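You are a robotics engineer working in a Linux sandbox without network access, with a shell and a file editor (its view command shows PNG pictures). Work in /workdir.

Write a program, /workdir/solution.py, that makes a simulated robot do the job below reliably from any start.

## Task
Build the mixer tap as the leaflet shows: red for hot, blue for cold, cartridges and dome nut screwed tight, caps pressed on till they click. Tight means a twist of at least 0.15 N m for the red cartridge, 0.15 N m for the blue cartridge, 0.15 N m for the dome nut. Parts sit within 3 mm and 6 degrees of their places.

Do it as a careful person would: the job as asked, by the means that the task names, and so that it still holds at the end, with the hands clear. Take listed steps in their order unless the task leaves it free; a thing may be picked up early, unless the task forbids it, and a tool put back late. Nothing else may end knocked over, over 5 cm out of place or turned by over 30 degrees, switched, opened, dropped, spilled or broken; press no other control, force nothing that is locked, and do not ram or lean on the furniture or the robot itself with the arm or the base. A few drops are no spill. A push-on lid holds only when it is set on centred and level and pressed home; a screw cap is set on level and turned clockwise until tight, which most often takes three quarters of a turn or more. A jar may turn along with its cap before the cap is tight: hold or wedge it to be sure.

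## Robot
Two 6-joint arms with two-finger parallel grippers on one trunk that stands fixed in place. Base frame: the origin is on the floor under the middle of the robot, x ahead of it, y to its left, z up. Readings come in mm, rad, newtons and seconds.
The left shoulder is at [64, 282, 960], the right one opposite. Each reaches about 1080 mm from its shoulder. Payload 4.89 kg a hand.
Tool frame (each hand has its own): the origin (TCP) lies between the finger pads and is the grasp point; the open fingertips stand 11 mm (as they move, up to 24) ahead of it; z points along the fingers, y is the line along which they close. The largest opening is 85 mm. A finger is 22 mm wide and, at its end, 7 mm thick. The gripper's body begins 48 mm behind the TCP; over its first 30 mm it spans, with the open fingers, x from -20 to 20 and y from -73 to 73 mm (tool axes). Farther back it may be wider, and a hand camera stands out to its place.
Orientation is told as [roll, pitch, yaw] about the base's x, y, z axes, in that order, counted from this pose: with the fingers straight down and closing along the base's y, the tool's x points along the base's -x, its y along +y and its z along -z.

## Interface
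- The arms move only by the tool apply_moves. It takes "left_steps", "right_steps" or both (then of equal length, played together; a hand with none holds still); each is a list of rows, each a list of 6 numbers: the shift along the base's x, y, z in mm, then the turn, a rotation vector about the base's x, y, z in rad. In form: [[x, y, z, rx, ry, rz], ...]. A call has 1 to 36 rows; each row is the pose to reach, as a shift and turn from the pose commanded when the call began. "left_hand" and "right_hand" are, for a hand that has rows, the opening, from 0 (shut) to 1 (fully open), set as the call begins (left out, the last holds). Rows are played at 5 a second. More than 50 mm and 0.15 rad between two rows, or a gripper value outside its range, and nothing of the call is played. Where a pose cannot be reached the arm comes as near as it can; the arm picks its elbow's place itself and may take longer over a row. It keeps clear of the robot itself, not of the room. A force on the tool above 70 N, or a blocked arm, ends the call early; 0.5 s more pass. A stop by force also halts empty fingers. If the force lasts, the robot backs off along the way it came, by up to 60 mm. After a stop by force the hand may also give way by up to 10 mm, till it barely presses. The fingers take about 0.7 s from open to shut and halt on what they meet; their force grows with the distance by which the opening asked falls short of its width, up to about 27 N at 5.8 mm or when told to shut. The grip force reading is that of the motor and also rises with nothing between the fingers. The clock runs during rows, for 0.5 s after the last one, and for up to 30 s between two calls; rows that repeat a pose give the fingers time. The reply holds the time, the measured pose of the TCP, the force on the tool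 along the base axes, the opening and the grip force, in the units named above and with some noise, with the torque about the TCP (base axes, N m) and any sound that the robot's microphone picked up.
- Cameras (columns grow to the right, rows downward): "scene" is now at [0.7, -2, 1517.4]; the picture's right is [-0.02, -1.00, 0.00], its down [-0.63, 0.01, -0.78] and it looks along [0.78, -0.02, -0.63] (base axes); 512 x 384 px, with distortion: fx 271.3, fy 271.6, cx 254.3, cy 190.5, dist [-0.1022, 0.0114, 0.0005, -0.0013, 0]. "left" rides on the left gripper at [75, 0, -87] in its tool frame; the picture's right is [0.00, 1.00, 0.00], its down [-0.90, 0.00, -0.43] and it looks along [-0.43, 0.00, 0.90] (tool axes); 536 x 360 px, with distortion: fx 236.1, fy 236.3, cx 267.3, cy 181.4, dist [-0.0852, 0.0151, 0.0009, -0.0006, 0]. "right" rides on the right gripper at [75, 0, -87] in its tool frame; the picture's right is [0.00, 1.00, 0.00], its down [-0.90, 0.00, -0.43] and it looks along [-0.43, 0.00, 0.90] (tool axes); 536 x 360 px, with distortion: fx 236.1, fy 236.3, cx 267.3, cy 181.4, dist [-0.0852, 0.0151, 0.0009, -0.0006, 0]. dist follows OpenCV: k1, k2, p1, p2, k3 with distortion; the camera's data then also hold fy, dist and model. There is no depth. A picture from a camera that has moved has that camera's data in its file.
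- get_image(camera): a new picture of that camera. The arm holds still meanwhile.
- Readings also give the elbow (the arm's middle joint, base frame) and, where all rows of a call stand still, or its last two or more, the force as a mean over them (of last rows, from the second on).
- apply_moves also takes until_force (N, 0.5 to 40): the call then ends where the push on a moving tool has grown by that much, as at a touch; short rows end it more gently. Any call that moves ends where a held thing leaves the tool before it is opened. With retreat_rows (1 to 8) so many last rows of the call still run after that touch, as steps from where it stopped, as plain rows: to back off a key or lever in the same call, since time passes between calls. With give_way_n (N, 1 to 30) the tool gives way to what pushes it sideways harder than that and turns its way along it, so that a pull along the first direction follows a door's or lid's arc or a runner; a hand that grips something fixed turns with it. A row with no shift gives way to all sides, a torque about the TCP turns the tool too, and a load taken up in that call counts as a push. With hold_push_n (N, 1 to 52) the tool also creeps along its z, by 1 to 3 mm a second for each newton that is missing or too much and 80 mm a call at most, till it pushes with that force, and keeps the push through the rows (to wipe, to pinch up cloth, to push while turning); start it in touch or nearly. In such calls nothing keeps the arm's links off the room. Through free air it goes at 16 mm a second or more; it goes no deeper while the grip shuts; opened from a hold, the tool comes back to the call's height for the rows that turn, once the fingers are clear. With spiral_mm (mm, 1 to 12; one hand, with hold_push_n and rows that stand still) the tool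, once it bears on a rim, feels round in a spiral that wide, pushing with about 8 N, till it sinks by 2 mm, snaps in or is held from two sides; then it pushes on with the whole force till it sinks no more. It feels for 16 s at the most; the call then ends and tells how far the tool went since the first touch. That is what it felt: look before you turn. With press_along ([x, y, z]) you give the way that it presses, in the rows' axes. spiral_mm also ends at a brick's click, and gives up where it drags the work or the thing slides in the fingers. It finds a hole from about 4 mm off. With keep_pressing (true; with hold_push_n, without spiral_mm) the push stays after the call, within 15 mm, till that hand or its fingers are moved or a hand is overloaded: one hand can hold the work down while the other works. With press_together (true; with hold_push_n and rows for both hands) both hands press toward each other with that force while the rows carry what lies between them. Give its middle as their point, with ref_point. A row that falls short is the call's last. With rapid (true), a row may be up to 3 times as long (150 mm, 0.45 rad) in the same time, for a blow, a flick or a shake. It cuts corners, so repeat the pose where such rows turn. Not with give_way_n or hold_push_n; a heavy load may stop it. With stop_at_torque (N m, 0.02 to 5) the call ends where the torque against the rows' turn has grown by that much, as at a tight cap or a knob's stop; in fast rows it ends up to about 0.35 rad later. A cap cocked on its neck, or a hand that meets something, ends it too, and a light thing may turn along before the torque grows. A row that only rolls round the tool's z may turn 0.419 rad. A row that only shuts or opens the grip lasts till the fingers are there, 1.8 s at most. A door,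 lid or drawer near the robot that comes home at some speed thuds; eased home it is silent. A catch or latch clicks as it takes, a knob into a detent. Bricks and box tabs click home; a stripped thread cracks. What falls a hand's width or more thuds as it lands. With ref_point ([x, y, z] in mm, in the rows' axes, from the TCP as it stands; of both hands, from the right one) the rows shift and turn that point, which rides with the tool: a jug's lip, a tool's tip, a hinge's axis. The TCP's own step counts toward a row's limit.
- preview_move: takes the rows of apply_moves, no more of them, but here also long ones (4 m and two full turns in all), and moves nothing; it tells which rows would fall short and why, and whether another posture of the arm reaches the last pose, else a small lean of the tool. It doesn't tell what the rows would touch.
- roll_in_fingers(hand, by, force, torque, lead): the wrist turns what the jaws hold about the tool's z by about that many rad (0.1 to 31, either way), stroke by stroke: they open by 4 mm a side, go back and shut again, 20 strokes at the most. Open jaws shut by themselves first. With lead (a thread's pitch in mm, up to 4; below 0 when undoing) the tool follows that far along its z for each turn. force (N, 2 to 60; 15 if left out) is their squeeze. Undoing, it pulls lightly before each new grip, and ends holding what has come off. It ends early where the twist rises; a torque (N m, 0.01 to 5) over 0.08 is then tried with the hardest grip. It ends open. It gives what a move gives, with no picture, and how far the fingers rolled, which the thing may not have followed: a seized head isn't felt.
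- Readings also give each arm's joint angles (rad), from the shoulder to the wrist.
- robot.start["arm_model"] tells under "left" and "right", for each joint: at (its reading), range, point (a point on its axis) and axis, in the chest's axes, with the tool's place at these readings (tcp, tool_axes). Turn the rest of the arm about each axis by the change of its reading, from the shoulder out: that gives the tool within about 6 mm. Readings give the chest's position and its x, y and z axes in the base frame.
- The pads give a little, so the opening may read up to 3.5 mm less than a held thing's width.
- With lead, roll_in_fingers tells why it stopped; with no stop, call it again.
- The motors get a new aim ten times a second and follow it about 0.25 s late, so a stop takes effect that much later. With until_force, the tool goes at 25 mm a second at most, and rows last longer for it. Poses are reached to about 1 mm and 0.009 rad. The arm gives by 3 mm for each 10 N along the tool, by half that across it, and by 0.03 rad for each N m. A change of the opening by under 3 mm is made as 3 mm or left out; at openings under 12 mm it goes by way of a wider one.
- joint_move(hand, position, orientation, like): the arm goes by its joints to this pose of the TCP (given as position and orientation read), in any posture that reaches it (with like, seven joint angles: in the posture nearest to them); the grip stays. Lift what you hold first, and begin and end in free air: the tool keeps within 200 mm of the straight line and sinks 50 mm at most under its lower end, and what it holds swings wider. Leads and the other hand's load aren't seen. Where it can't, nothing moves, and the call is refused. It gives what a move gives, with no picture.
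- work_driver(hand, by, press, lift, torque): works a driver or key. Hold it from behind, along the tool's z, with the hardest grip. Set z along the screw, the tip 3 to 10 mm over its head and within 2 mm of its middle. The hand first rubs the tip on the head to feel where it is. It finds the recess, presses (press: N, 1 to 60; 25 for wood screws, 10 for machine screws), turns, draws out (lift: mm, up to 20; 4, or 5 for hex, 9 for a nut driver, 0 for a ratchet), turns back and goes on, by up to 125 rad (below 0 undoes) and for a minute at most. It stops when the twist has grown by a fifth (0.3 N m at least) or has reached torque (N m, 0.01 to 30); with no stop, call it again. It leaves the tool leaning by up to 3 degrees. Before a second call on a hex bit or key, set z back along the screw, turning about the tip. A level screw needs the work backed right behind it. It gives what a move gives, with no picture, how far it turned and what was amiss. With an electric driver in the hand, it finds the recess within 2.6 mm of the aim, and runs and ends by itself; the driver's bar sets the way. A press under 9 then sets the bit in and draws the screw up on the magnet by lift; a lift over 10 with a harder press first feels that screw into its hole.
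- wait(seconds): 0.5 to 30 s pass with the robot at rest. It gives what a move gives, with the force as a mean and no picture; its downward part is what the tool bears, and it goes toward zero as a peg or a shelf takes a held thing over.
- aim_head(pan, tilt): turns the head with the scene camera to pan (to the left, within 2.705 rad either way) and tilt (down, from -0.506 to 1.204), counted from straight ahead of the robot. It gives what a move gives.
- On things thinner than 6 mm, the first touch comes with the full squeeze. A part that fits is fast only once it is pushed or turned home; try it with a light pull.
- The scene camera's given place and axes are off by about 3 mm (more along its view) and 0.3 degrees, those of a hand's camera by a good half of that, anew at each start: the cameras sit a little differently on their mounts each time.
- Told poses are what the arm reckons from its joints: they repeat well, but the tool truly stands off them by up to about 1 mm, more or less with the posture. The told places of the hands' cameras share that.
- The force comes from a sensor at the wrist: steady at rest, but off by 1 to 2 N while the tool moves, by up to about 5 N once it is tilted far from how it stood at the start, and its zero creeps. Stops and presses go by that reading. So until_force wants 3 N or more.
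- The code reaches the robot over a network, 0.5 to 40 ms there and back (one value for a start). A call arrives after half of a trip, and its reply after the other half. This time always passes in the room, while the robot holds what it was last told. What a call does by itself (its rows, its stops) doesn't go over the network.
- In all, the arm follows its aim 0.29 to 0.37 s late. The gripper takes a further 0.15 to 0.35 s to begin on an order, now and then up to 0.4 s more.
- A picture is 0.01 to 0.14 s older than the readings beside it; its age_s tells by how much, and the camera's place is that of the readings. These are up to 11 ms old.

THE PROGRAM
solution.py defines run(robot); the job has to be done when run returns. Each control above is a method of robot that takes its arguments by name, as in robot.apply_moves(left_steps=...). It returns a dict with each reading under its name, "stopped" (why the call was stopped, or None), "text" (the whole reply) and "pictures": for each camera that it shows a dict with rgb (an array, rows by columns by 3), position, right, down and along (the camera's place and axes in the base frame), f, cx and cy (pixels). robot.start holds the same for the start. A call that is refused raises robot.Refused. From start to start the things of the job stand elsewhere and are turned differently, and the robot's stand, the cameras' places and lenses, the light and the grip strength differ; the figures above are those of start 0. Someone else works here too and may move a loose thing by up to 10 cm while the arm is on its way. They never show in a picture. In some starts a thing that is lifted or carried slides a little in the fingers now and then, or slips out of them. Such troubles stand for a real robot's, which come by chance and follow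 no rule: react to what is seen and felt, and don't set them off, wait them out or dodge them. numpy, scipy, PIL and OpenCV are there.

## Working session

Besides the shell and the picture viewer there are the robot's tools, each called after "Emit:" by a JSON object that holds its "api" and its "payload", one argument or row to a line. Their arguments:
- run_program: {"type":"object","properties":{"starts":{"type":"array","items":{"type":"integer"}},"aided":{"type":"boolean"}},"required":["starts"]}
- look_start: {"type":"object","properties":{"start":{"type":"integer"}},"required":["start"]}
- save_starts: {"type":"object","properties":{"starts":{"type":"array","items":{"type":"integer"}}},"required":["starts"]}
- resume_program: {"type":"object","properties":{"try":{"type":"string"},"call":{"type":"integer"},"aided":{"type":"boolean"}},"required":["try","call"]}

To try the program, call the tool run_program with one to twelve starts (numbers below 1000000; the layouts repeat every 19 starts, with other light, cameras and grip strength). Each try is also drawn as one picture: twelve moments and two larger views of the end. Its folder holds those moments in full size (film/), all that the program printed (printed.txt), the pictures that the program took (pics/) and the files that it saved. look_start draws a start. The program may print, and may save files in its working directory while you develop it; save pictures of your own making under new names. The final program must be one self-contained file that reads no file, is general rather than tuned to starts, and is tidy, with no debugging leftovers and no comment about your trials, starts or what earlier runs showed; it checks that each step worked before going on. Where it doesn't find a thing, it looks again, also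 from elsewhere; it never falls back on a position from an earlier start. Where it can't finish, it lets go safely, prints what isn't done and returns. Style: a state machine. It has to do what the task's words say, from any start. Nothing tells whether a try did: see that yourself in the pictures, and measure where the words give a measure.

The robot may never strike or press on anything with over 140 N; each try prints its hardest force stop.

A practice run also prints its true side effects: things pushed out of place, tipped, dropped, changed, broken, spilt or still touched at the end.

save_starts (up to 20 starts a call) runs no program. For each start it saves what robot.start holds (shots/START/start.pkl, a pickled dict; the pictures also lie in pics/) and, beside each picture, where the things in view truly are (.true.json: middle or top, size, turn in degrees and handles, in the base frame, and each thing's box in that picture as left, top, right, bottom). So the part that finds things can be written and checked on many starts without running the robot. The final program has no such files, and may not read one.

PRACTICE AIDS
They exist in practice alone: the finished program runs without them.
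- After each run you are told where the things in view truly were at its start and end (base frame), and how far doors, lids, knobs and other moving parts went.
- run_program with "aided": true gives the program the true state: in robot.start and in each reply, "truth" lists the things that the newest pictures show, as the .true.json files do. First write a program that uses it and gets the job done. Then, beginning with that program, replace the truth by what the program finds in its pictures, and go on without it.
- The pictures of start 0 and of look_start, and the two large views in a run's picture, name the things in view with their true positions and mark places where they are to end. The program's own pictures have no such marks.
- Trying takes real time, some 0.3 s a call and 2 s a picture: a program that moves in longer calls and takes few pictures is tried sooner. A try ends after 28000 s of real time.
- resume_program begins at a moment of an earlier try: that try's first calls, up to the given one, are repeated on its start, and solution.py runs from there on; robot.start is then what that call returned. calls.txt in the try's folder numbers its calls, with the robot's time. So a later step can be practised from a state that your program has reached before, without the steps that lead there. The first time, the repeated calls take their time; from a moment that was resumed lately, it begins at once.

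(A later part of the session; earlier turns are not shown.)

```bash
cd /workdir && cat src/a_model.py src/c_see.py
```

```text
"""Assembles a mixer tap with two arms.

Lengths are in mm and angles in rad. x and y are those of the base frame; heights count from the worktop.
"""
import math
from collections import namedtuple
from contextlib import suppress
from dataclasses import dataclass, replace
from enum import Enum, auto
from functools import cache
from itertools import islice, product

import cv2
import numpy as np
from scipy import ndimage
from scipy.optimize import least_squares
from scipy.spatial.transform import Rotation

# ---------------------------------------------------------------- the tap

TRAY_FLOOR, TRAY_RIM, RIM_WIDTH = 4.0, 12.0, 4.0
TRAY_LENGTH, TRAY_DEPTH = 250.0, 205.0
LEAFLET_FOOT, LEAFLET_DOUBT = 116.0, 10.0    # the leaflet stands so far behind the trays' middle, or this much more
LEAFLET_LEAN = 0.55
PLATE_TOP = 12.0
PLATE_LENGTH, PLATE_DEPTH, PLATE_MIDDLE = 210.0, 150.0, 34.5
DOT_HEIGHT = 12.4
DOT_SIZE = 22.0
DOT_TO_AXIS = 53.1
HOT, POST, COLD = -75.0, 0.0, 75.0
THREAD_LEAD = 1.5 / (2 * math.pi)
TUBE_RADIUS, TUBE_SLOPE = 8.5, 0.52


@dataclass(frozen=True, eq=False)
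class Kind:
    """A sort of part. Its heights count from its foot."""
    name: str
    width: float            # between the fingers
    grip: float             # height of the fingertips
    columns: tuple          # the room it takes, as (offset along its heading, radius, top)
    gauge: tuple            # when it is home, fingers that open this wide meet something at this height
    rest: float = TRAY_FLOOR
    stand: tuple = ()       # the columns of what it rests on in its tray
    slack: float = 16.0     # by how much the fingers open wider to come round it
    faces: int = 0          # ways round in which it can be gripped; 0 for any
    squeeze: float = 0.0    # the opening asked for to hold it
    short: float = 0.0      # how far above its seat the hand stops, to let go, screw or press
    thin: bool = False
    threaded: bool = False

    @property
    def height(self):
        return max(top for offset, _, top in self.columns if offset == 0)

    @property
    def opening(self):
        return self.width + self.slack


SEAL = Kind("rubber seal", 19, 2.5, ((0, 10, 8),), (0, 16), squeeze=16, short=13.5, thin=True)
RED_CARTRIDGE = Kind("red cartridge", 26, 10.0, ((0, 15, 19), (0, 11, 29), (0, 4, 65)), (14, 29),
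                     stand=((0, 15, 6),), faces=6, short=4, threaded=True)
BLUE_CARTRIDGE = replace(RED_CARTRIDGE, name="blue cartridge")
COVER = Kind("chrome cover", 44, 8.0, ((0, 22, 28),), (15, 28))
HANDLE = Kind("tap handle", 46, 5.0, ((0, 23, 22),), (15, 22), faces=8)
RED_CAP = Kind("red handle cap", 19, 3.5, ((0, 10, 13),), (0, 13), short=1.5, thin=True)
BLUE_CAP = replace(RED_CAP, name="blue handle cap")
RING = Kind("glide ring", 35, -1.0, ((0, 18, 5),), (26, 5), rest=12, stand=((0, 14, 3),), short=1, thin=True)
SPOUT = Kind("swivel spout", 35, 27.0, ((0, 18, 36), *((d, 10, min(70, 15 + d / 2)) for d in range(25, 150, 12))),
             (26, 36), stand=((0, 10, 32), (85, 12, 38)), slack=10, faces=2)
NUT = Kind("dome nut", 33, 4.0, ((0, 17, 22),), (0, 22), short=10, threaded=True)
CAPS = (RED_CAP, BLUE_CAP)

# One step of the leaflet: where along the body the part goes, and its foot's height at first touch and when home.
Step = namedtuple("Step", "kind place mouth seat")
LEAFLET = (
    Step(SEAL, HOT, 50, 34), Step(SEAL, COLD, 50, 34),
    Step(RED_CARTRIDGE, HOT, 50, 43.5), Step(BLUE_CARTRIDGE, COLD, 50, 43.5),
    Step(COVER, HOT, 108, 50), Step(COVER, COLD, 108, 50),
    Step(HANDLE, HOT, 108, 78), Step(HANDLE, COLD, 108, 78),
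    Step(RED_CAP, HOT, 108, 101), Step(BLUE_CAP, COLD, 108, 101),
    Step(RING, POST, 105, 46), Step(SPOUT, POST, 105, 51), Step(RING, POST, 105, 87),
    Step(NUT, POST, 105, 92),
)
BODY_COLUMNS = ((HOT, 25, 50), (COLD, 25, 50), (-40, 18, 30), (40, 18, 30),
                (POST, 18, 46), (POST, 10, 92), (POST, 4, 105))

# ---------------------------------------------------------------- geometry

UP = np.array([0.0, 0.0, 1.0])


def wrap(angle, period=2 * math.pi):
    return (angle + period / 2) % period - period / 2


def heading(angle):
    return np.array([math.cos(angle), math.sin(angle), 0.0])


def unit(vectors):
    return vectors / (np.linalg.norm(vectors, axis=-1, keepdims=True) + 1e-9)


def at_height(point, height):
    return np.array([point[0], point[1], height], float)


def apart(a, b):
    return math.hypot(a[0] - b[0], a[1] - b[1])


@dataclass(eq=False)
class Part:
    kind: Kind
    foot: np.ndarray
    yaw: float = 0.0
    score: float = 0.0
    lean: np.ndarray = None     # the turn about its foot by which it is out of upright

    def columns(self, shape=None):
        return [(*(self.foot + offset * heading(self.yaw))[:2], radius, self.foot[2] + top)
                for offset, radius, top in (self.kind.columns if shape is None else shape)]


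class Slab(namedtuple("Slab", "at yaw length depth")):
    """A tray or the body's plate; at is the middle of the face that things rest on."""

    def inset(self, points):
        """How far inside the outline some points lie."""
        return np.minimum(self.length / 2 - abs((points - self.at) @ heading(self.yaw)),
                          self.depth / 2 - abs((points - self.at) @ heading(self.yaw + math.pi / 2)))

    def outline(self, inset):
        along = (self.length / 2 - inset) * heading(self.yaw)
        across = (self.depth / 2 - inset) * heading(self.yaw + math.pi / 2)
        shares = np.linspace(-1, 1, 60)[:, None]
        return at_height(self.at, TRAY_RIM) + np.vstack([side * one + shares * other for side in (-1, 1)
                                                         for one, other in ((along, across), (across, along))])


class Body(namedtuple("Body", "x y yaw")):
    """The middle post's place, and the way from the hot side to the cold side."""

    def point(self, along, height, front=0.0):
        return at_height(self, height) + along * heading(self.yaw) + front * heading(self.front)

    @property
    def front(self):
        return self.yaw - math.pi / 2

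    @property
    def plate(self):
        return Slab(self.point(POST, PLATE_TOP, PLATE_MIDDLE), self.yaw, PLATE_LENGTH, PLATE_DEPTH)

    def dots(self):
        return np.array([self.point(side, DOT_HEIGHT, DOT_TO_AXIS) for side in (HOT, COLD)])

    def columns(self):
        return [(*self.point(along, 0)[:2], radius, top) for along, radius, top in BODY_COLUMNS]


class Room(namedtuple("Room", "columns plate trays back")):
    """What is in the hand's way: upright columns (x, y, radius, top), the plate, the trays and the leaflet at back."""

    def only(self, keep):
        return self._replace(columns=[column for column in self.columns if keep(column)])

    def gap(self, points):
        """The least gap between some points and the columns."""
        x, y, radius, top = np.reshape(self.columns, (-1, 4)).T
        beside = np.hypot(points[:, :1] - x, points[:, 1:2] - y) - radius
        return np.maximum(beside, points[:, 2:] - top).min(initial=math.inf)

    def ground(self, points, margin=0.0):
        """The height of the ground under some points, with its raised edges widened by a margin."""
        heights = np.where(self.plate.inset(points) > -margin, PLATE_TOP, 0.0)
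        for tray in self.trays:
            inset = tray.inset(points)
            levels = np.select([inset > RIM_WIDTH + margin, inset > -margin], [TRAY_FLOOR, TRAY_RIM])
            heights = np.maximum(heights, levels)
        return heights

    def skyline(self, points):
        """The height of the ground or of what stands on it, under some points."""
        heights = self.ground(points)
        for x, y, radius, top in self.columns:
            heights = np.maximum(heights, top * (np.hypot(points[..., 0] - x, points[..., 1] - y) < radius))
        return heights

    def holds(self, points, margin):
        """Whether some points lie on the stretch of worktop that the job takes up, and this far from the leaflet."""
        sides = [slab.at[1] for slab in (self.plate, *self.trays)]
        front = self.back - LEAFLET_FOOT - TRAY_DEPTH / 2 - 25
        return ((points[..., 0] > front) & (points[..., 0] < self.back + LEAFLET_DOUBT - margin)
                & (abs(points[..., 1] - (max(sides) + min(sides)) / 2) < (np.ptp(sides) + TRAY_LENGTH) / 2))

    def admits(self, points):
        return (points[:, 2] > np.maximum(self.ground(points, 2.0), (points[:, 0] - self.back) / LEAFLET_LEAN)).all()


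class Pose(namedtuple("Pose", "at yaw tilt bank", defaults=(0.0,))):
    """A tool pose. The fingers lean by tilt towards the heading yaw, and close along a line that slopes by bank."""

    @classmethod
    def of(cls, at, axes):
        return cls(at, math.atan2(-axes[0, 1], axes[1, 1]), math.atan2(-axes[2, 0], -axes[2, 2]), math.asin(axes[2, 1]))

    @property
    def axes(self):
        (c, ct, cb), (s, st, sb) = map(math.cos, self[1:]), map(math.sin, self[1:])
        return np.array([[-c * ct - s * sb * st, -s * cb, c * st - s * sb * ct],
                         [-s * ct + c * sb * st, c * cb, s * st + c * sb * ct],
                         [-cb * st, sb, -cb * ct]])

    def carries(self, points):
        """Where points, given in the tool's axes, are."""
        return self.at + points @ self.axes.T

    def raised(self, by):
        return self._replace(at=self.at + by * UP)

    def backed(self, by):
        """The pose, moved up as steeply as it can be without moving along the line of closing."""
        return self._replace(at=self._replace(tilt=0.0).carries(-by * UP))

    def level_with(self, height):
        return self._replace(at=at_height(self.at, height))

    def plumb(self):
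        return Pose(self.at, self.yaw, 0.0)

    def turned(self, pivot, turn):
        return Pose.of(pivot + turn @ (self.at - pivot), turn @ self.axes)


def holding(foot, hold, yaw, tilt):
    """The pose that brings the point hold, given in the tool's axes, to foot."""
    return Pose(foot - Pose(None, yaw, tilt).axes @ hold, yaw, tilt)

# ---------------------------------------------------------------- the hand's shape


FINGER_HALF_WIDTH = 11.0
CAMERA_AT = np.array([75.0, 0.0, -87.0])
CAMERA_AXES = np.array([[0.0, 1.0, 0.0], [-0.903, 0.0, -0.43], [-0.43, 0.0, 0.903]]).T


def tip_length(opening):
    """How far the fingertips stand ahead of the TCP."""
    return math.sqrt(57.15 ** 2 - (opening / 2 - 4.9) ** 2) - 33.0


def tip_edge(opening, tilt):
    """The middle of the fingertips' lowest edge, in the tool's axes."""
    return np.array([FINGER_HALF_WIDTH * np.sign(tilt), 0.0, tip_length(opening)])


def finger_points(opening):
    inner, tip = opening / 2, tip_length(opening)
    knuckle = max(inner + 30, 62)
    outline = ((11, inner, 0), (11, inner + 7, 0), (11, inner + 7, 10), (11, inner + 7, 20), (11, inner + 8, 30),
               (15, inner + 18, 40), (18, inner + 30, 50), (20, (inner + 30 + knuckle) / 2, 62), (20, knuckle, 75))
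    return np.array([(across * x, side * y, tip - back) for x, y, back in outline
                     for side in (-1, 1) for across in (-1, -0.5, 0, 0.5, 1)])


def hand_points(opening):
    """Points on the outside of the fingers, the gripper's body, the wrist and the camera, in the tool's axes."""
    palm = [(x, y, -48) for x in (-20, 0, 20) for y in range(-40, 41, 10)]
    wrist = [radius * heading(a) - back * UP for a in np.arange(0, 2 * math.pi, 0.4)
             for radius, back in ((40, 78), (42, 110), (45, 150), (50, 190), (60, 240))]
    camera = [CAMERA_AT + (x, y, z) for x in (-20, -10, 0, 10, 20) for y in (-20, -10, 0, 10, 20) for z in (16, -20)]
    return np.vstack([finger_points(opening), palm, wrist, camera])


@cache
def closing_points(width, slack):
    """Points of the hand as it comes round a part, and of the fingers when they have closed on it."""
    return np.vstack([hand_points(width + slack), finger_points(width)])


def hand_pieces(opening):
    """Convex pieces that cover the hand in its own camera's picture."""
    inner, tip = opening / 2 - 1, tip_length(opening) + 1
    finger = ((inner, tip), (inner + 9, tip), (inner + 15, tip - 32), (inner, tip - 32))
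    link = ((inner, tip - 30), (inner + 25, tip - 32), (56, -58), (max(inner - 10, 0), -58))
    palm = ((0, -52), (40, -52), (40, -70), (0, -70))
    return [np.array([(x, side * y, z) for y, z in outline for x in (-12, 12)])
            for outline in (finger, link, palm) for side in (-1, 1)]


def nominal_hold(kind, tilt, raised=math.inf):
    """Where a part's foot, raised so far above the ground, lies in the tool's axes when it is well gripped."""
    lean = math.sin(tilt)
    across = (0.0 if kind is SPOUT else 14.0 if kind.thin else -6.0) * lean
    corner = max(kind.grip - 3.0 * abs(lean), 0.7 - raised)
    under_tips = kind.grip if kind is SPOUT else corner + FINGER_HALF_WIDTH * abs(lean) - across * lean
    return np.array([across, 0.0, tip_length(kind.width)]) - under_tips * Pose(None, 0.0, tilt).axes[2]

# ---------------------------------------------------------------- seeing


def lens_pixels(lens, points):
    """Where points, given in a camera's axes, fall in its picture."""
    depth = np.maximum(points[..., 2], 1.0)
    x, y = np.clip(points[..., 0] / depth, -1.9, 1.9), np.clip(points[..., 1] / depth, -1.9, 1.9)
    k1, k2, p1, p2, k3 = lens["dist"]
    r2 = x * x + y * y
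    gain = 1 + r2 * (k1 + r2 * (k2 + r2 * k3))
    return np.stack([lens["f"] * (x * gain + 2 * p1 * x * y + p2 * (r2 + 2 * x * x)) + lens["cx"],
                     lens["fy"] * (y * gain + p1 * (r2 + 2 * y * y) + 2 * p2 * x * y) + lens["cy"]], -1)


def sampled(picture, pixels, outside):
    """A picture's values at a table of pixels."""
    return cv2.remap(picture, *np.moveaxis(np.float32(pixels), -1, 0), cv2.INTER_LINEAR, borderValue=(outside,) * 4)


class View:
    """A picture, with its camera's place corrected by mount (a shift in mm, a turn in mrad), its colours by gains."""

    def __init__(self, picture, worktop, mount=np.zeros(6), gains=np.ones(3)):
        self.picture = picture
        self.rgb = np.float32(picture["rgb"] * gains)
        axes = np.array([picture["right"], picture["down"], picture["along"]], float).T
        self.eye = np.array(picture["position"], float) - worktop * UP + axes @ mount[:3]
        self.axes = axes @ Rotation.from_rotvec(mount[3:] * 1e-3).as_matrix()

    def project(self, points):
        return lens_pixels(self.picture, (points - self.eye) @ self.axes)

    def colours(self, points):
        """The colours seen at a table of points; not a number outside the picture."""
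        return sampled(self.rgb, self.project(points), np.nan)


def level_grid(centre, half, step):
    ticks = np.arange(-half, half + step / 2, step)
    return np.stack([*np.meshgrid(ticks, ticks, indexing="ij"), np.zeros((len(ticks), len(ticks)))], -1) + centre


def peaks(score, size, least, most):
    """The indices of a table's highest local maxima, best first."""
    found = np.argwhere((score == ndimage.maximum_filter(score, size)) & (score > least))
    return [tuple(index) for index in sorted(found, key=lambda index: -score[tuple(index)])[:most]]


def redness(rgb):
    return (rgb[..., 0] - rgb[..., 1:].max(-1)) / (rgb.sum(-1) + 20)


def blueness(rgb):
    return (rgb[..., 2] - rgb[..., :2].max(-1)) / (rgb.sum(-1) + 20)


def greenness(rgb):
    return (rgb[..., 1] - rgb[..., 0]) / (rgb.sum(-1) + 20)


BENCH_MIDDLE = np.array([750.0, 0.0, 0.0])
BENCH_HALF = 700.0
PLATE_TINT = np.array([0.93, 1.0, 1.05])


def plate_colours(view, body):
    """The colours on the bare middle of the plate."""
    spots = [[body.point(along, PLATE_TOP, front) for along in range(-40, 41, 8)] for front in (55, 65, 75, 85)]
    return view.colours(np.array(spots)).reshape(-1, 3)


def colour_gains(views, body):
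    """The gains that take a camera's colour cast out of its pictures of the plate."""
    plate = np.nanmedian(np.vstack([plate_colours(view, body) for view in views]), axis=0)
    return PLATE_TINT * plate[1] / plate


def find_body(view):
    """Roughly finds the body by the red and the blue dot on its plain, dark plate."""
    grid = level_grid(at_height(BENCH_MIDDLE, DOT_HEIGHT), BENCH_HALF, 2.0)
    rgb = np.nan_to_num(view.colours(grid))
    tints = [ndimage.gaussian_filter(tint(rgb), 2.5) for tint in (redness, blueness)]
    best, best_score = None, 0.0
    for red in peaks(tints[0], 11, 0.05, 25):
        for blue in peaks(tints[1], 11, 0.05, 12):
            span = grid[blue] - grid[red]
            misfit = abs(np.linalg.norm(span) - (COLD - HOT))
            if misfit > 15:
                continue
            yaw = math.atan2(span[1], span[0])
            body = Body(*(grid[red] + span / 2 + DOT_TO_AXIS * heading(yaw + math.pi / 2))[:2], yaw)
            plate = plate_colours(view, body)
            grey = plate.sum(1) + 20
            plain = np.median(np.ptp(plate, axis=1) / grey) + np.median(np.abs(grey / np.median(grey) - 1))
            score = min(tints[0][red], tints[1][blue], 0.15) + 0.15 - plain - 0.004 * misfit
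            if score > best_score and np.median(grey) < 330:
                best, best_score = body, score
    return best


def dot_pixel(view, guess, tint):
    """The middle of one of the plate's dots in a picture; None unless it is seen whole."""
    centre = guess
    for half in (26, 16, 16):
        grid = level_grid(centre, half, 0.25)
        rgb = view.colours(grid)
        shade = np.nan_to_num(tint(rgb))
        core = shade > 0.6 * np.percentile(shade, 95)
        labels, count = ndimage.label(core)
        if not count or np.percentile(shade, 95) < 0.08:
            return None
        core = labels == 1 + np.argmax(np.bincount(labels.ravel())[1:])
        centre = grid[core].mean(0)
    radius = np.linalg.norm(grid - centre, axis=-1)
    if np.isnan(rgb[radius < 15]).any():
        return None
    plate, paint = np.median(rgb[(radius > 13) & (radius < 15)], axis=0), np.median(rgb[radius < 8], axis=0)
    chroma = paint - plate - (paint - plate) @ plate / (plate @ plate) * plate
    share = np.nan_to_num((rgb - plate) @ chroma / (chroma @ chroma))
    weight = np.clip(2 * share - 0.5, 0, 1) * (radius < 14)
    centre = (grid * weight[..., None]).sum((0, 1)) / weight.sum()
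    spread = np.linalg.eigvalsh(np.cov((grid - centre)[..., :2].reshape(-1, 2).T, aweights=weight.ravel()))
    sizes = 4 * np.sqrt(spread)
    return view.project(centre) if abs(sizes.mean() - DOT_SIZE) < 3 and np.ptp(sizes) < 1.0 else None


def dot_pixels(view, body):
    """Both dots in a picture, looked for where the body is believed to be and then everywhere."""
    for search in (False, True):
        guess = find_body(view) if search else body
        if guess is not None:
            pixels = [dot_pixel(view, dot, tint) for dot, tint in zip(guess.dots(), (redness, blueness))]
            if all(pixel is not None for pixel in pixels):
                return np.array(pixels)
    return None


def body_in_place(view, body):
    """Whether a dot is seen where it is believed to be, and none elsewhere."""
    pixels = [dot_pixel(view, dot, tint) for dot, tint in zip(body.dots(), (redness, blueness))]
    errors = [np.linalg.norm(pixel - view.project(dot)) for pixel, dot in zip(pixels, body.dots()) if pixel is not None]
    return max(errors, default=math.inf) < 1.2


def fit_body(view, pixels, body):
    """The body's pose that explains its dots in one picture."""
    def misfit(x):
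        return np.r_[(view.project(Body(*x[:3]).dots() + x[3] * UP) - pixels).ravel(), 0.1 * x[3]]
    fit = least_squares(misfit, np.r_[body, 0.0], x_scale=(1, 1, 0.01, 1))
    return Body(*fit.x[:3]) if np.abs(fit.fun).max() < 0.8 else None


def fit_mount(shots, body, worktop, worktop_doubt):
    """A hand camera's mount, the body's pose and the worktop's height from several pictures of the dots."""
    def misfit(x):
        seen = [View(picture, x[9], x[:6]).project(Body(*x[6:9]).dots()) - pixels for picture, pixels in shots]
        return np.r_[np.ravel(seen), 0.15 * x[:6] / (1.5, 1.5, 2.5, 4, 4, 4), 0.15 * (x[9] - worktop) / worktop_doubt]
    fit = least_squares(misfit, np.r_[np.zeros(6), body, worktop], x_scale="jac")
    return fit.x[:6], Body(*fit.x[6:9]), fit.x[9], np.abs(fit.fun).max()


def find_trays(view):
    """Roughly finds the green and the blue-green tray."""
    grid = level_grid(at_height(BENCH_MIDDLE, TRAY_FLOOR), BENCH_HALF, 5.0)
    rgb = np.nan_to_num(view.colours(grid))
    green = greenness(rgb) > 0.08
    labels, count = ndimage.label(ndimage.binary_opening(ndimage.binary_fill_holes(green), iterations=2))
    patches = [grid[labels == label + 1] for label in range(count)]
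    return [Slab(at_height((patch.min(0) + patch.max(0)) / 2, TRAY_FLOOR), math.pi / 2, TRAY_LENGTH, TRAY_DEPTH)
            for patch in patches if len(patch) > 500 and patch[:, 0].min() < 900]


def fit_tray(view, tray):
    """The tray's pose, near a guess, at which its rim best parts green from the worktop."""
    for half, step in ((24, 3), (3, 0.5)):
        shifts, best = level_grid(np.zeros(3), half, step).reshape(-1, 1, 3), (-math.inf, tray)
        for yaw in tray.yaw + np.arange(-half, half + 0.1, step) / 200:
            turned = tray._replace(yaw=yaw)
            inner, outer = (np.clip(greenness(view.colours(turned.outline(inset) + shifts)), 0, 0.08)
                            for inset in (step + 1, -step - 1))
            scores = np.nansum(inner - outer, axis=1)
            if scores.max() > best[0]:
                best = scores.max(), turned._replace(at=tray.at + shifts[scores.argmax(), 0])
        tray = best[1]
    return tray
```

```bash
cd /workdir && cat src/b_arm.py src/d_plan.py
```

```text
# ---------------------------------------------------------------- moving an arm


ROLL_LIMIT = 2.95
SPARE_REACH = 5.0
HAND_LENGTH = 242.0
LEFT_REST = np.array([450.0, 420.0, 260.0])
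USUAL_WORKTOP = 860.0
STILL = np.zeros(6)


class Trouble(Exception):
    """Something kept a state from doing its work."""


class Slipped(Trouble):
    """What the fingers held has left them."""


class Arm:
    def __init__(self, robot, side):
        self.robot, self.side = robot, side
        self.sign = 1.0 if side == "left" else -1.0
        self.reading = robot.start
        self.worktop = USUAL_WORKTOP
        self.mount, self.gains = np.zeros(6), np.ones(3)
        self.calibrated = self.parked = self.snapped = False
        self.aim_at, self.aim_axes, self.samples = self.position, self.axes, 0

    def set_worktop(self, height):
        self.aim_at = self.aim_at + (self.worktop - height) * UP
        self.worktop = height

    @property
    def position(self):
        return np.array(self.reading[self.side + "_position"], float) - self.worktop * UP

    @property
    def axes(self):
        return Rotation.from_euler("xyz", self.reading[self.side + "_orientation"]).as_matrix() * (-1, 1, -1)

    @property
    def pose(self):
        return Pose.of(self.position, self.axes)

    @property
    def opening(self):
        return self.reading[self.side + "_grip_width"]

    @property
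    def force(self):
        return np.array(self.reading[self.side + "_ft_force"], float)

    def twist_about(self, point):
        """The torque on the tool about the upright line through a point."""
        return self.reading[self.side + "_wrist_torque"][2] + np.cross(self.position - point, self.force)[2] / 1000

    def posture(self, pose):
        """The reach to spare, the wrist's roll and the arm's bearing at a pose."""
        axes = pose.axes
        x, y, z = pose.at - HAND_LENGTH * axes[:, 2] - (60.0, 420.0 * self.sign, 960.0 - self.worktop)
        bearing = math.atan2(y, x) + math.asin(134.0 * self.sign / max(math.hypot(x, y), 140.0))
        c, s = math.cos(bearing), math.sin(bearing)
        link = np.array([-axes[2, 2] * c, -axes[2, 2] * s, axes[0, 2] * c + axes[1, 2] * s])
        link /= math.sqrt(link @ link)
        spare = 816.5 - math.hypot((x - 100 * link[0]) * c + (y - 100 * link[1]) * s, z - 100 * link[2])
        return spare, math.atan2(-link @ axes[:, 1], -link @ axes[:, 0]), bearing

    def reaches(self, pose):
        """Whether a pose lies within reach, with the wrist clear of where the other hand rests."""
        spare, roll, _ = self.posture(pose)
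        return (spare >= SPARE_REACH and abs(roll) <= ROLL_LIMIT
                and apart(pose.at - HAND_LENGTH * pose.axes[:, 2], LEFT_REST * (1, -self.sign, 1)) > 140)

    def unwound(self, pose):
        """The pose's yaw, counted so that the way between two such yaws stays within the wrist's range."""
        _, roll, bearing = self.posture(pose)
        return bearing + roll + wrap(pose.yaw - bearing - roll)

    def drawn_in(self, pose):
        """The pose, brought nearer to the shoulder as far as the reach demands."""
        for _ in range(4):
            spare, _, bearing = self.posture(pose)
            if spare < SPARE_REACH - 1:
                pose = pose._replace(at=pose.at + (spare - SPARE_REACH + 1) * heading(bearing))
        return pose

    def play(self, rows, opening=None, **options):
        """Plays rows, and tells whether they were stopped."""
        if opening is not None:
            options[self.side + "_hand"] = min(opening / 85.0, 1.0)
        self.reading = self.robot.apply_moves(**{self.side + "_steps": [list(map(float, r)) for r in rows]}, **options)
        self.parked = False
        self.snapped = self.snapped or "snap" in self.reading["text"]
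        stopped, fell_short = self.reading["stopped"] or "", "out of reach" in self.reading["text"]
        if stopped or fell_short or "hold_push_n" in options:
            self.aim_at, self.aim_axes, self.samples = self.position, self.axes, 0
        else:
            self.aim_at = self.aim_at + rows[-1][:3]
            self.aim_axes = Rotation.from_rotvec(rows[-1][3:]).as_matrix() @ self.aim_axes
        if "left the tool" in stopped:
            raise Slipped("it slipped out of the fingers")
        if fell_short:
            raise Trouble(f"the {self.side} hand can't get there")
        return bool(stopped)

    def settle(self):
        """Takes a reading in free air into the belief of where the present command puts the tool."""
        self.samples = min(self.samples + 1, 5)
        self.aim_at = self.aim_at + (self.position - self.aim_at) / self.samples
        error = Rotation.from_matrix(self.axes @ self.aim_axes.T).as_rotvec()
        self.aim_axes = Rotation.from_rotvec(error / self.samples).as_matrix() @ self.aim_axes

    def follow(self, path, stride=45.0, turn=0.14, **options):
        """Goes along a finely drawn path of poses, and tells whether it was stopped."""
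        places = np.array([pose.at for pose in path])
        axes = np.array([pose.axes for pose in path])
        done = 0
        while done < len(path):
            turns = Rotation.from_matrix(axes[done:] @ self.aim_axes.T).as_rotvec()
            shifts = np.hstack([places[done:] - self.aim_at, turns])
            rows, last = [], STILL
            for row, ahead in zip(shifts, [*shifts[1:], None]):
                done += 1
                if (ahead is None or np.linalg.norm((ahead - last)[:3]) > stride
                        or np.linalg.norm((ahead - last)[3:]) > turn):
                    rows.append(row)
                    last = row
                    if len(rows) == 35 or np.linalg.norm(row[3:]) > 2.9:
                        break
            if self.play(rows + rows[-1:] * (done == len(path)), **options):
                return True
        return False

    def go(self, *goals, **options):
        """Goes straight from goal to goal, and tells whether it was stopped."""
        path, start = [], self.pose._replace(at=self.aim_at)
        for goal in goals:
            first, last = (np.array([self.unwound(pose), pose.tilt, pose.bank]) for pose in (start, goal))
            count = int(math.dist(start.at, goal.at) * 4 / options.get("stride", 12) + 40 * abs(last - first).sum()) + 1
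            path += [self.drawn_in(Pose(start.at + share * (goal.at - start.at), *(first + share * (last - first))))
                     for share in np.arange(1, count + 1) / count]
            start = goal
        return self.follow(path, **options)

    def travel(self, *goals, **options):
        """Goes through what should be free air."""
        for _ in range(2):
            if self.go(*goals, **options):
                break
            self.settle()
            if np.linalg.norm(self.position - self.drawn_in(goals[-1]).at) < 4:
                return
            goals, self.samples = goals[-1:], 0
            self.settle()
        raise Trouble(f"the {self.side} hand did not get where it was sent")

    def feel(self, goal, stride, force):
        """Goes gently to a goal, and tells whether it met something on the way."""
        return self.go(goal, stride=stride, until_force=force)

    def feel_round(self):
        """Bears down and feels in a small spiral for the way in."""
        free = self.force[2]
        self.play([STILL] * 4, hold_push_n=10, spiral_mm=4, press_along=[0, 0, -1])
        if self.force[2] - free > 3:
            self.play([np.r_[0.5 * (self.force[2] - free) * UP, 0, 0, 0]])
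            self.aim_at = self.position

    def set_fingers(self, opening):
        """Opens or shuts the fingers. A soft part may be reported as lost while they close on it."""
        for rows in (1, 4, 4):
            with suppress(Slipped):
                return self.play([STILL] * rows, opening)

    def park(self):
        if not self.parked:
            rest = Pose(LEFT_REST * (1, self.sign, 1), 0.0, 0.0)
            self.travel(self.pose.level_with(max(self.position[2], 190.0)), rest)
            self.parked = True

    def look(self):
        return View(self.robot.get_image(camera=self.side)["pictures"][self.side], self.worktop, self.mount, self.gains)

# ---------------------------------------------------------------- choosing poses


TILTS = np.radians([0] + [sign * size for size in (5, 10, 14, 18, 22, 26, 30, 35) for sign in (1, -1)])
ANY_YAW = np.radians(np.arange(-180, 180, 10))
LEAST_GAP = 3.0
# The slants and distances from which the hand's camera takes a close look, best first.
LOOKOUTS = ((0.7, 175), (0.7, 220), (0.5, 190), (0.25, 200), (0.5, 260), (0.25, 270), (0.0, 250))

# A way to take a part, whose foot then lies at hold in the tool's axes, and the pose that sets it down.
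Grasp = namedtuple("Grasp", "cost arm part hold pose placing for_tap", defaults=(None,) * 6)
Strokes = namedtuple("Strokes", "cost arm tilt first last")


def grip_yaws(kind, yaw):
    if not kind.faces:
        return ANY_YAW
    across_flats = 0.0 if kind is HANDLE else math.pi / 2
    return yaw + across_flats + 2 * math.pi * np.arange(kind.faces) / kind.faces


def pose_cost(arm, pose, points, room, rise):
    """How awkward it is to come down to a pose from rise above it; infinite where that can't be done."""
    if not (arm.reaches(pose) and arm.reaches(pose.raised(rise))):
        return math.inf
    points = pose.carries(points)
    gap = room.gap(points)
    if gap < LEAST_GAP or not room.admits(points):
        return math.inf
    return 0.6 * max(0.0, 12.0 - gap) + 0.7 * abs(arm.posture(pose)[1])


def best_pose(arm, opening, foot, hold, yaws, tilt, room, rise, lean=None):
    """The cost and the pose of the handiest of some ways to hold a part at foot."""
    points = hand_points(opening)
    poses = [holding(foot, hold, yaw, tilt) for yaw in yaws]
    poses = poses if lean is None else [pose.turned(foot, lean) for pose in poses]
    return min(((pose_cost(arm, pose, points, room, rise), pose) for pose in poses), key=lambda pair: pair[0])


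def touching_pose(arm, spot, opening, yaws, room):
    """The most upright pose that brings the fingertips to a spot."""
    rise = max(120 - spot[2], 20)
    for tilt in TILTS:
        cost, pose = best_pose(arm, opening + 16, spot + UP, tip_edge(opening, tilt), yaws, tilt, room, rise)
        if cost < math.inf:
            return pose.raised(-1)
    raise Trouble(f"the {arm.side} hand can't reach there")


def placing_yaws(kind, body, turned):
    """The tool's yaws at which a part, held turned by so much from the tool, sits the right way round."""
    if kind is SPOUT:
        return [body.front - turned]
    return grip_yaws(kind, body.yaw - turned) if kind is HANDLE else ANY_YAW


def plan_grasp(arms, part, body, target, room, clear):
    """The best way to take a part so that the same grip can bring it to target."""
    kind, best = part.kind, Grasp(math.inf, None, part)
    around = room.only(lambda column: apart(column, target) > 5)
    yaws = grip_yaws(kind, part.yaw)
    for tilt in TILTS:
        hold = nominal_hold(kind, tilt, part.foot[2] - room.ground(part.foot[None])[0])
        for arm in arms:
            for choice in (yaws[:, None] if kind is SPOUT else [yaws]):
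                cost = 30 * abs(tilt)
                if cost < best.cost:
                    taking, pose = best_pose(arm, kind.opening, part.foot, hold, choice, tilt, room, 80.0, part.lean)
                    turned = part.yaw - pose.yaw
                    bringing, placing = best_pose(arm, kind.opening, target, hold, placing_yaws(kind, body, turned),
                                                  tilt, around, clear - target[2])
                    if cost + taking + bringing < best.cost:
                        best = Grasp(cost + taking + bringing, arm, part, hold, pose, placing, True)
    return best


def stroke_end(arm, kind, foot, hold, yaw, tilt, room, way):
    """How far round, one way or the other, the hand can swing about a part from a yaw."""
    points = hand_points(kind.opening)
    while True:
        pose = holding(foot, hold, yaw + 0.05 * way, tilt)
        if pose_cost(arm, pose, points, room, 10.0) == math.inf:
            return yaw
        yaw = pose.yaw


def plan_strokes(arms, holder, kind, foot, room):
    """The arm, tilt and range of yaws with which a part is screwed home in few strokes."""
    best = Strokes(math.inf, None, 0.0, 0.0, 0.0)
    for tilt in TILTS[TILTS >= 0]:
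        hold = nominal_hold(kind, tilt)
        for arm in arms:
            cost, pose = best_pose(arm, kind.opening, foot, hold, ANY_YAW, tilt, room, 25.0)
            if cost < math.inf:
                first, last = (stroke_end(arm, kind, foot, hold, arm.unwound(pose), tilt, room, way) for way in (1, -1))
                if first - last > math.pi / 3:
                    cost = kind.short / THREAD_LEAD / (first - last - 0.5) + 40 * tilt + 4 * (arm is not holder)
                    best = min(best, Strokes(cost, arm, tilt, first, last), key=lambda strokes: strokes.cost)
    return best


def sees_dots(pose, body, riding, room):
    """Whether neither the hand, its load nor the tap would hide the plate's dots from the hand's camera."""
    rims = np.array([dot + 15 * heading(a) for dot in body.dots() for a in np.arange(0, 6.2, 0.5)])
    eye = pose.at + pose.axes @ CAMERA_AT
    rays = (rims - eye) @ pose.axes @ CAMERA_AXES
    slopes = rays[:, :2] / rays[:, 2:]
    if np.abs(slopes[:, 0]).max() > 0.95 or slopes[:, 1].min() < -0.68 or slopes[:, 1].max() > 0.3:
        return False
    near = (riding - CAMERA_AT) @ CAMERA_AXES
    near = near[near[:, 2] > 20]
    if np.linalg.norm(slopes[:, None] - near[:, :2] / near[:, 2:], axis=-1).min() < 0.08:
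        return False
    line = (rims + np.linspace(0, 0.6, 25)[:, None, None] * (eye - rims)).reshape(-1, 3)
    return room.gap(line) > 0


def dot_lookouts(arm, near, body, riding, room, swings):
    """Poses from which the hand's camera sees both dots, those most like near first. None lies far behind the tap."""
    ticks = np.arange(-160, 161, 20)
    shifts = sorted(((dx, dy, swing) for dx in ticks for dy in ticks for swing in swings),
                    key=lambda shift: math.hypot(*shift[:2]) + 120 * abs(shift[2]))
    for dx, dy, swing in shifts:
        pose = Pose(near.at + (dx, dy, 0), near.yaw + swing, near.tilt)
        farthest = max(pose.at[0], (pose.at + pose.axes @ CAMERA_AT)[0])
        if (farthest < body.x + 120 and arm.reaches(pose) and sees_dots(pose, body, riding, room)
                and room.admits(pose.carries(riding) + (25, 0, 0))):
            yield pose


def overhead(arm, point, height, swing=0.0):
    """A pose from which the hand's camera has a clear look down on a point."""
    yaw = arm.posture(Pose(at_height(point, height), 0.0, 0.0))[2] - 0.16 * arm.sign + swing
    return Pose(at_height(point, height) + (0 if swing else 30) * heading(yaw), yaw, 0.0)


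def plumb_lookout(arm, eye, room):
    """A pose that brings the hand's camera to eye with a clear look straight down; None where there is none."""
    options = (best_pose(arm, 0, eye, CAMERA_AT, ANY_YAW, tilt, room, 0.0) for tilt in np.radians((0, -5, -10, -14)))
    return next((pose for cost, pose in options if cost < math.inf), None)


def close_lookouts(arm, point, room):
    """Poses all round a point from which the hand's camera sees it, as near and slanting as there is room for."""
    bearing, points = arm.posture(Pose(point, 0.0, 0.0))[2], hand_points(0)
    taller = room.only(lambda column: column[3] > point[2] and apart(column, point) > column[2])
    for side in bearing + np.linspace(-2.5, 2.5, 6):
        for (slant, distance), yaw in product(LOOKOUTS, (side, side - 0.3, side + 0.3)):
            sight = distance * (math.cos(slant) * UP - math.sin(slant) * heading(yaw))
            pose = holding(point + sight, CAMERA_AT, yaw, slant - 0.25)
            if (room.gap(pose.carries(points)) > 15 and pose_cost(arm, pose, points, room, 170 - pose.at[2]) < math.inf
                    and taller.gap(point + np.linspace(0.15, 1, 40)[:, None] * sight) > 6):
                yield pose
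                break
```

```bash
cd /workdir && cat src/e_parts.py
```

```text
# ---------------------------------------------------------------- finding parts


ROUND, FAR_HALF, FAR, NEAR = (0.0, math.pi), (0.0, math.pi / 2), (0.0, 1.4), (math.pi, 1.4)
ZOOM = 3
SIGHT = 230.0

# An edge that a part shows: a level circle or polygon, or only its arc on the far or the near side. From the ends of
# a far arc the edge may run down the part's flanks.
Rim = namedtuple("Rim", "radius height arc sides flanks", defaults=(ROUND, 0, 0))
# How a part looks: its edges, circles on it with a test of their colour, and the least edge score of a match.
Looks = namedtuple("Looks", "rims paints least")


def lift(rgb, ground):
    return np.log((rgb.sum(-1) + 20) / (ground.sum(-1) + 20))


def is_red(rgb, ground):
    return redness(rgb) > 0.16


def is_blue(rgb, ground):
    return blueness(rgb) > 0.08


def is_grey(rgb, ground, tint=0.11):
    return (np.ptp(rgb, axis=-1) < tint * (rgb.sum(-1) + 20)) & (greenness(rgb) < 0.055)


def is_greyish(rgb, ground):
    return is_grey(rgb, ground, 0.18)


def is_mirror(rgb, ground):
    return is_grey(rgb, ground) & (lift(rgb, ground) > 0.0) & (np.ptp(lift(rgb, ground), axis=-1)[:, None] > 0.3)


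def is_shaded(rgb, ground):
    return lift(rgb, ground) < 0.1


def is_black(rgb, ground):
    return is_grey(rgb, ground) & (lift(rgb, ground) < -0.2)


def is_white(rgb, ground):
    return is_grey(rgb, ground) & (lift(rgb, ground) > 0.3)


def is_cream(rgb, ground):
    return (np.abs(blueness(rgb) + 0.062) < 0.032) & (np.abs(redness(rgb) - 0.015) < 0.025) & (lift(rgb, ground) > 0.15)


CARTRIDGE_RIMS = (Rim(4.0, 64.0, FAR_HALF, flanks=30), Rim(10.7, 27.5, FAR_HALF, flanks=7), Rim(10.5, 19.0, NEAR),
                  Rim(13.0, 10.5, NEAR, 6))
HANDLE_RIMS = (Rim(4.7, 22.2), Rim(20.3, 20.7, FAR, 8), Rim(22.4, 10.7, NEAR, 8))
CAP_RIMS = (Rim(9.7, 10.8), Rim(9.3, 0.0, NEAR))

# Where two kinds match at one place, the earlier one is taken.
LOOKS = {
    RED_CARTRIDGE: Looks(CARTRIDGE_RIMS, {Rim(8, 28): is_red}, 0.25),
    BLUE_CARTRIDGE: Looks(CARTRIDGE_RIMS, {Rim(8, 28): is_blue}, 0.25),
    HANDLE: Looks(HANDLE_RIMS, {Rim(12, 21): is_cream}, 0.42),
    RING: Looks((Rim(17.9, 4.7, FAR), Rim(17.6, -0.3, NEAR), Rim(10.6, 5.0)), {Rim(14, 5): is_white}, 0.42),
    COVER: Looks((Rim(5.2, 28.0), Rim(19.8, 26.5)), {Rim(12, 27): is_grey}, 0.42),
    SPOUT: Looks((Rim(17.6, 36.0), Rim(11.8, 36.0)), {Rim(14.5, 36): is_greyish}, 0.24),
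    RED_CAP: Looks(CAP_RIMS, {Rim(5, 12): is_red}, 0.32),
    BLUE_CAP: Looks(CAP_RIMS, {Rim(5, 12): is_blue}, 0.32),
    SEAL: Looks((Rim(4.3, 8.3), Rim(9.3, 7.3, FAR), Rim(9.5, 1.7, NEAR)), {Rim(7, 8): is_black}, 0.36),
    NUT: Looks((Rim(12.8, 17.7, FAR), Rim(14.3, 14.8)), {Rim(7, 20): is_mirror, Rim(16, 6, NEAR): is_shaded}, 0.24),
}


def face_height(kind):
    return next(iter(LOOKS[kind].paints)).height


def rim_points(rim, feet, yaws, eye, count):
    """Points along a rim for each of some feet and yaws."""
    middle, half = rim.arc
    away = np.arctan2(feet[:, 1] - eye[1], feet[:, 0] - eye[0])[:, None]
    shares = np.linspace(-1, 1, int(count * half / math.pi), endpoint=rim.arc != ROUND) * (2 if rim.flanks else 1)
    angles, heights = away + middle + half * shares.clip(-1, 1), rim.height - rim.flanks * (abs(shares) - 1).clip(0)
    radii = rim.radius / (np.cos(wrap(angles - np.reshape(yaws, (-1, 1)), 2 * math.pi / rim.sides)) if rim.sides else 1)
    return feet[:, None] + np.stack([radii * np.cos(angles), radii * np.sin(angles), 0 * angles + heights], -1)


def tube_lines(courses, eye):
    """The two outlines of the spout's arm for each of some courses that it may take."""
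    across = TUBE_RADIUS * unit(np.cross(courses - eye, np.gradient(courses, axis=1)))
    return [courses + across, courses - across]


class Finder:
    """Matches the parts' edges and paints against a hand camera's picture, leaving out the hand and some columns."""

    def __init__(self, view, opening, columns=()):
        self.view = view
        self.bright = 1.9 * np.percentile(view.rgb.sum(-1), 35)
        tone = np.log(cv2.resize(view.rgb, None, fx=ZOOM, fy=ZOOM, interpolation=cv2.INTER_CUBIC).clip(0) + 15)
        tone = cv2.GaussianBlur(tone, (0, 0), 0.75 * ZOOM)
        dx, dy = (cv2.Sobel(tone, -1, *order, scale=ZOOM / 8) for order in ((1, 0), (0, 1)))
        free = np.ones(tone.shape[:2], np.float32)
        hidden = [lens_pixels(view.picture, (piece - CAMERA_AT) @ CAMERA_AXES) for piece in hand_pieces(opening)]
        hidden += [view.project(np.array([(x, y, z) + radius * heading(a) for a in np.arange(0, 6.2, 0.4)
                                          for z in (TRAY_FLOOR, top)])) for x, y, radius, top in columns]
        for corners in hidden:
            cv2.fillConvexPoly(free, cv2.convexHull(np.int32(corners * ZOOM + 1)), 0)
        free[[0, -1]], free[:, [0, -1]] = 0, 0
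        self.slopes = np.dstack([(dx * dx).mean(-1), (dx * dy).mean(-1), (dy * dy).mean(-1), free]) * free[..., None]

    def at(self, pixels):
        column, row = np.moveaxis((pixels * ZOOM + ZOOM / 2).astype(int), -1, 0)
        return self.slopes[row.clip(0, self.slopes.shape[0] - 1), column.clip(0, self.slopes.shape[1] - 1)]

    def shows(self, points):
        return self.at(self.view.project(points))[..., 3] > 0

    def agreement(self, pixels, tangents, faint=0.1):
        """How well the picture's edges follow the tangents at rows of pixels: near 0 for chance, and 1 at best."""
        xx, xy, yy, free = np.moveaxis(self.at(pixels), -1, 0)
        tx, ty = np.moveaxis(tangents, -1, 0)
        along = np.abs(xx * tx * tx + 2 * xy * tx * ty + yy * ty * ty) / (tx * tx + ty * ty + 1e-9)
        along, across = np.sqrt(along), np.sqrt(np.abs(xx + yy - along))
        return ((across - along) / (across + along + faint)).mean(-1) / np.maximum(free.mean(-1), 0.6)

    def edge_score(self, lines):
        scores = [self.agreement(pixels, np.gradient(pixels, axis=-2)) for pixels in map(self.view.project, lines)]
        return 0.7 * np.mean(scores, axis=0) + 0.3 * np.min(scores, axis=0)

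    def score(self, kind, feet, yaws=None, count=48):
        """The edge score of a part at each of some feet; without yaws its polygons count as circles."""
        rims = [rim._replace(radius=rim.radius * 1.04, sides=0) if rim.sides and yaws is None else rim
                for rim in LOOKS[kind].rims]
        return self.edge_score([rim_points(rim, feet, yaws, self.view.eye, count) for rim in rims])

    def colours(self, rim, feet):
        pixels = self.view.project(rim_points(rim, feet, 0.0, self.view.eye, round(12 * math.pi / rim.arc[1])))
        column, row = np.moveaxis((pixels + 0.5).astype(int), -1, 0)
        height, width, _ = self.view.rgb.shape
        return self.view.rgb[row.clip(0, height - 1), column.clip(0, width - 1)].astype(float)

    def ground(self, kind, feet):
        return self.colours(Rim(kind.width / 2 + 9, 0), feet)

    def painted(self, kind, feet, share):
        """Whether a part at each of some feet would have its colours, and no white appliance under it."""
        ground = np.median(self.ground(kind, feet), axis=1, keepdims=True)
        shares = [test(self.colours(rim, feet), ground).mean(-1) for rim, test in LOOKS[kind].paints.items()]
        return (np.min(shares, axis=0) > share) & ~(is_grey(ground, None) & (ground.sum(-1) > self.bright))[:, 0]

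    def best_yaw(self, kind, foot):
        """The yaw that fits a part at foot best, and its score."""
        if kind is SPOUT:
            yaws = np.radians(np.arange(0, 360, 0.5))
            ways = np.array([heading(yaw) for yaw in yaws])[:, None] + TUBE_SLOPE * UP
            scores = self.edge_score(tube_lines(foot + UP + np.linspace(35, 110, 16)[:, None] * ways, self.view.eye))
        else:
            yaws = np.radians(np.arange(0, 360 / kind.faces))
            scores = self.score(kind, np.tile(foot, (len(yaws), 1)), yaws, 96)
        return yaws[np.argmax(scores)], scores.max()

    def refine(self, kind, foot, reach):
        """The best match for a part within reach of foot."""
        yaw = None
        for half, step in ((reach, 1.0), (1.2, 0.2)):
            feet = level_grid(foot, half, step).reshape(-1, 3)
            scores = self.score(kind, feet, yaw)
            foot = feet[np.argmax(scores)]
            yaw = self.best_yaw(kind, foot)[0] if kind.faces else 0.0
        return Part(kind, foot, yaw, scores.max())

    def matches(self, kind, centre, half, least, share=0.6):
        """The matches for a kind of part around centre, best first."""
        grid = level_grid(centre, half, 2.0)
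        feet, scores = grid.reshape(-1, 3), np.zeros(grid.shape[:2])
        tried = np.flatnonzero(self.shows(feet + face_height(kind) * UP))
        tried = tried[self.painted(kind, feet[tried], share)]
        scores.flat[tried] = self.score(kind, feet[tried], count=24)
        found = [self.refine(kind, grid[index], 2.0) for index in peaks(scores, 7, 0.5 * least, 12)]
        found = [part for part in found if part.score > least and self.painted(kind, part.foot[None], share)[0]]
        return sorted(found, key=lambda part: -part.score)

    def grounded(self, part, body):
        """The match, moved along the line of sight to the height of what it stands on."""
        kind, feet = part.kind, part.foot[None]
        if body.plate.inset(part.foot) > 0:
            height = PLATE_TOP
        elif np.mean(greenness(self.ground(kind, feet)) > 0.03) > 0.3:
            on_stand = kind is RING and np.median(greenness(self.colours(Rim(4, 5), feet))) < 0.03
            height = kind.rest if on_stand else TRAY_FLOOR
        else:
            height = 0.0
        if height == part.foot[2]:
            return part
        sight = part.foot + face_height(kind) * UP - self.view.eye
        return self.refine(kind, part.foot + sight * (height - part.foot[2]) / sight[2], 2.0)

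    def parts(self, body):
        """All loose parts in sight."""
        found = []
        for kind, looks in LOOKS.items():
            for part in self.matches(kind, at_height(self.view.eye, kind.rest), SIGHT, looks.least):
                part = self.grounded(part, body)
                taken = body.columns() + [column for other in found for column in other.columns()]
                painted_on = kind in CAPS and min(apart(part.foot, dot) for dot in body.dots()) < 8
                armless = kind is SPOUT and self.best_yaw(kind, part.foot)[1] < looks.least
                occupied = any(apart(part.foot, column) < column[2] + kind.width / 4 for column in taken)
                part.score -= 0.0 if self.would_show(part) else 0.1
                if part.score > looks.least and not (painted_on or armless or occupied):
                    found.append(part)
        return found

    def would_show(self, part):
        """Whether a part's place lies in plain sight."""
        outline = [part.foot + 0.8 * part.kind.width * heading(a) + height * UP
                   for a in np.arange(0, 6.2, 0.5) for height in (0, face_height(part.kind))]
        return apart(part.foot, self.view.eye) < 0.7 * SIGHT and self.shows(np.array(outline)).all()

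    def find_again(self, part, reach):
        """The match for a known part near its place, or None."""
        kind, least = part.kind, 0.7 * LOOKS[part.kind].least
        for seen in self.matches(kind, part.foot, reach, least, 0.3):
            if kind is SPOUT and self.best_yaw(kind, seen.foot)[1] < LOOKS[kind].least:
                seen.yaw = part.yaw
            return seen
        return None

    def handle_yaw(self, foot):
        """The yaw of a handle that is seen from straight above, by its outline."""
        feet, outline = level_grid(foot, 2.0, 0.4).reshape(-1, 3), HANDLE_RIMS[-1]._replace(arc=ROUND)
        return max(np.radians(np.arange(0, 360 / HANDLE.faces, 0.5)),
                   key=lambda yaw: self.edge_score([rim_points(outline, feet, yaw, self.view.eye, 128)]).max())

    def sees_seal(self, foot):
        """Whether a valve's bore shows rubber rather than brass."""
        return np.median(blueness(self.colours(Rim(7, 8, FAR), foot[None]))) > -0.17
```

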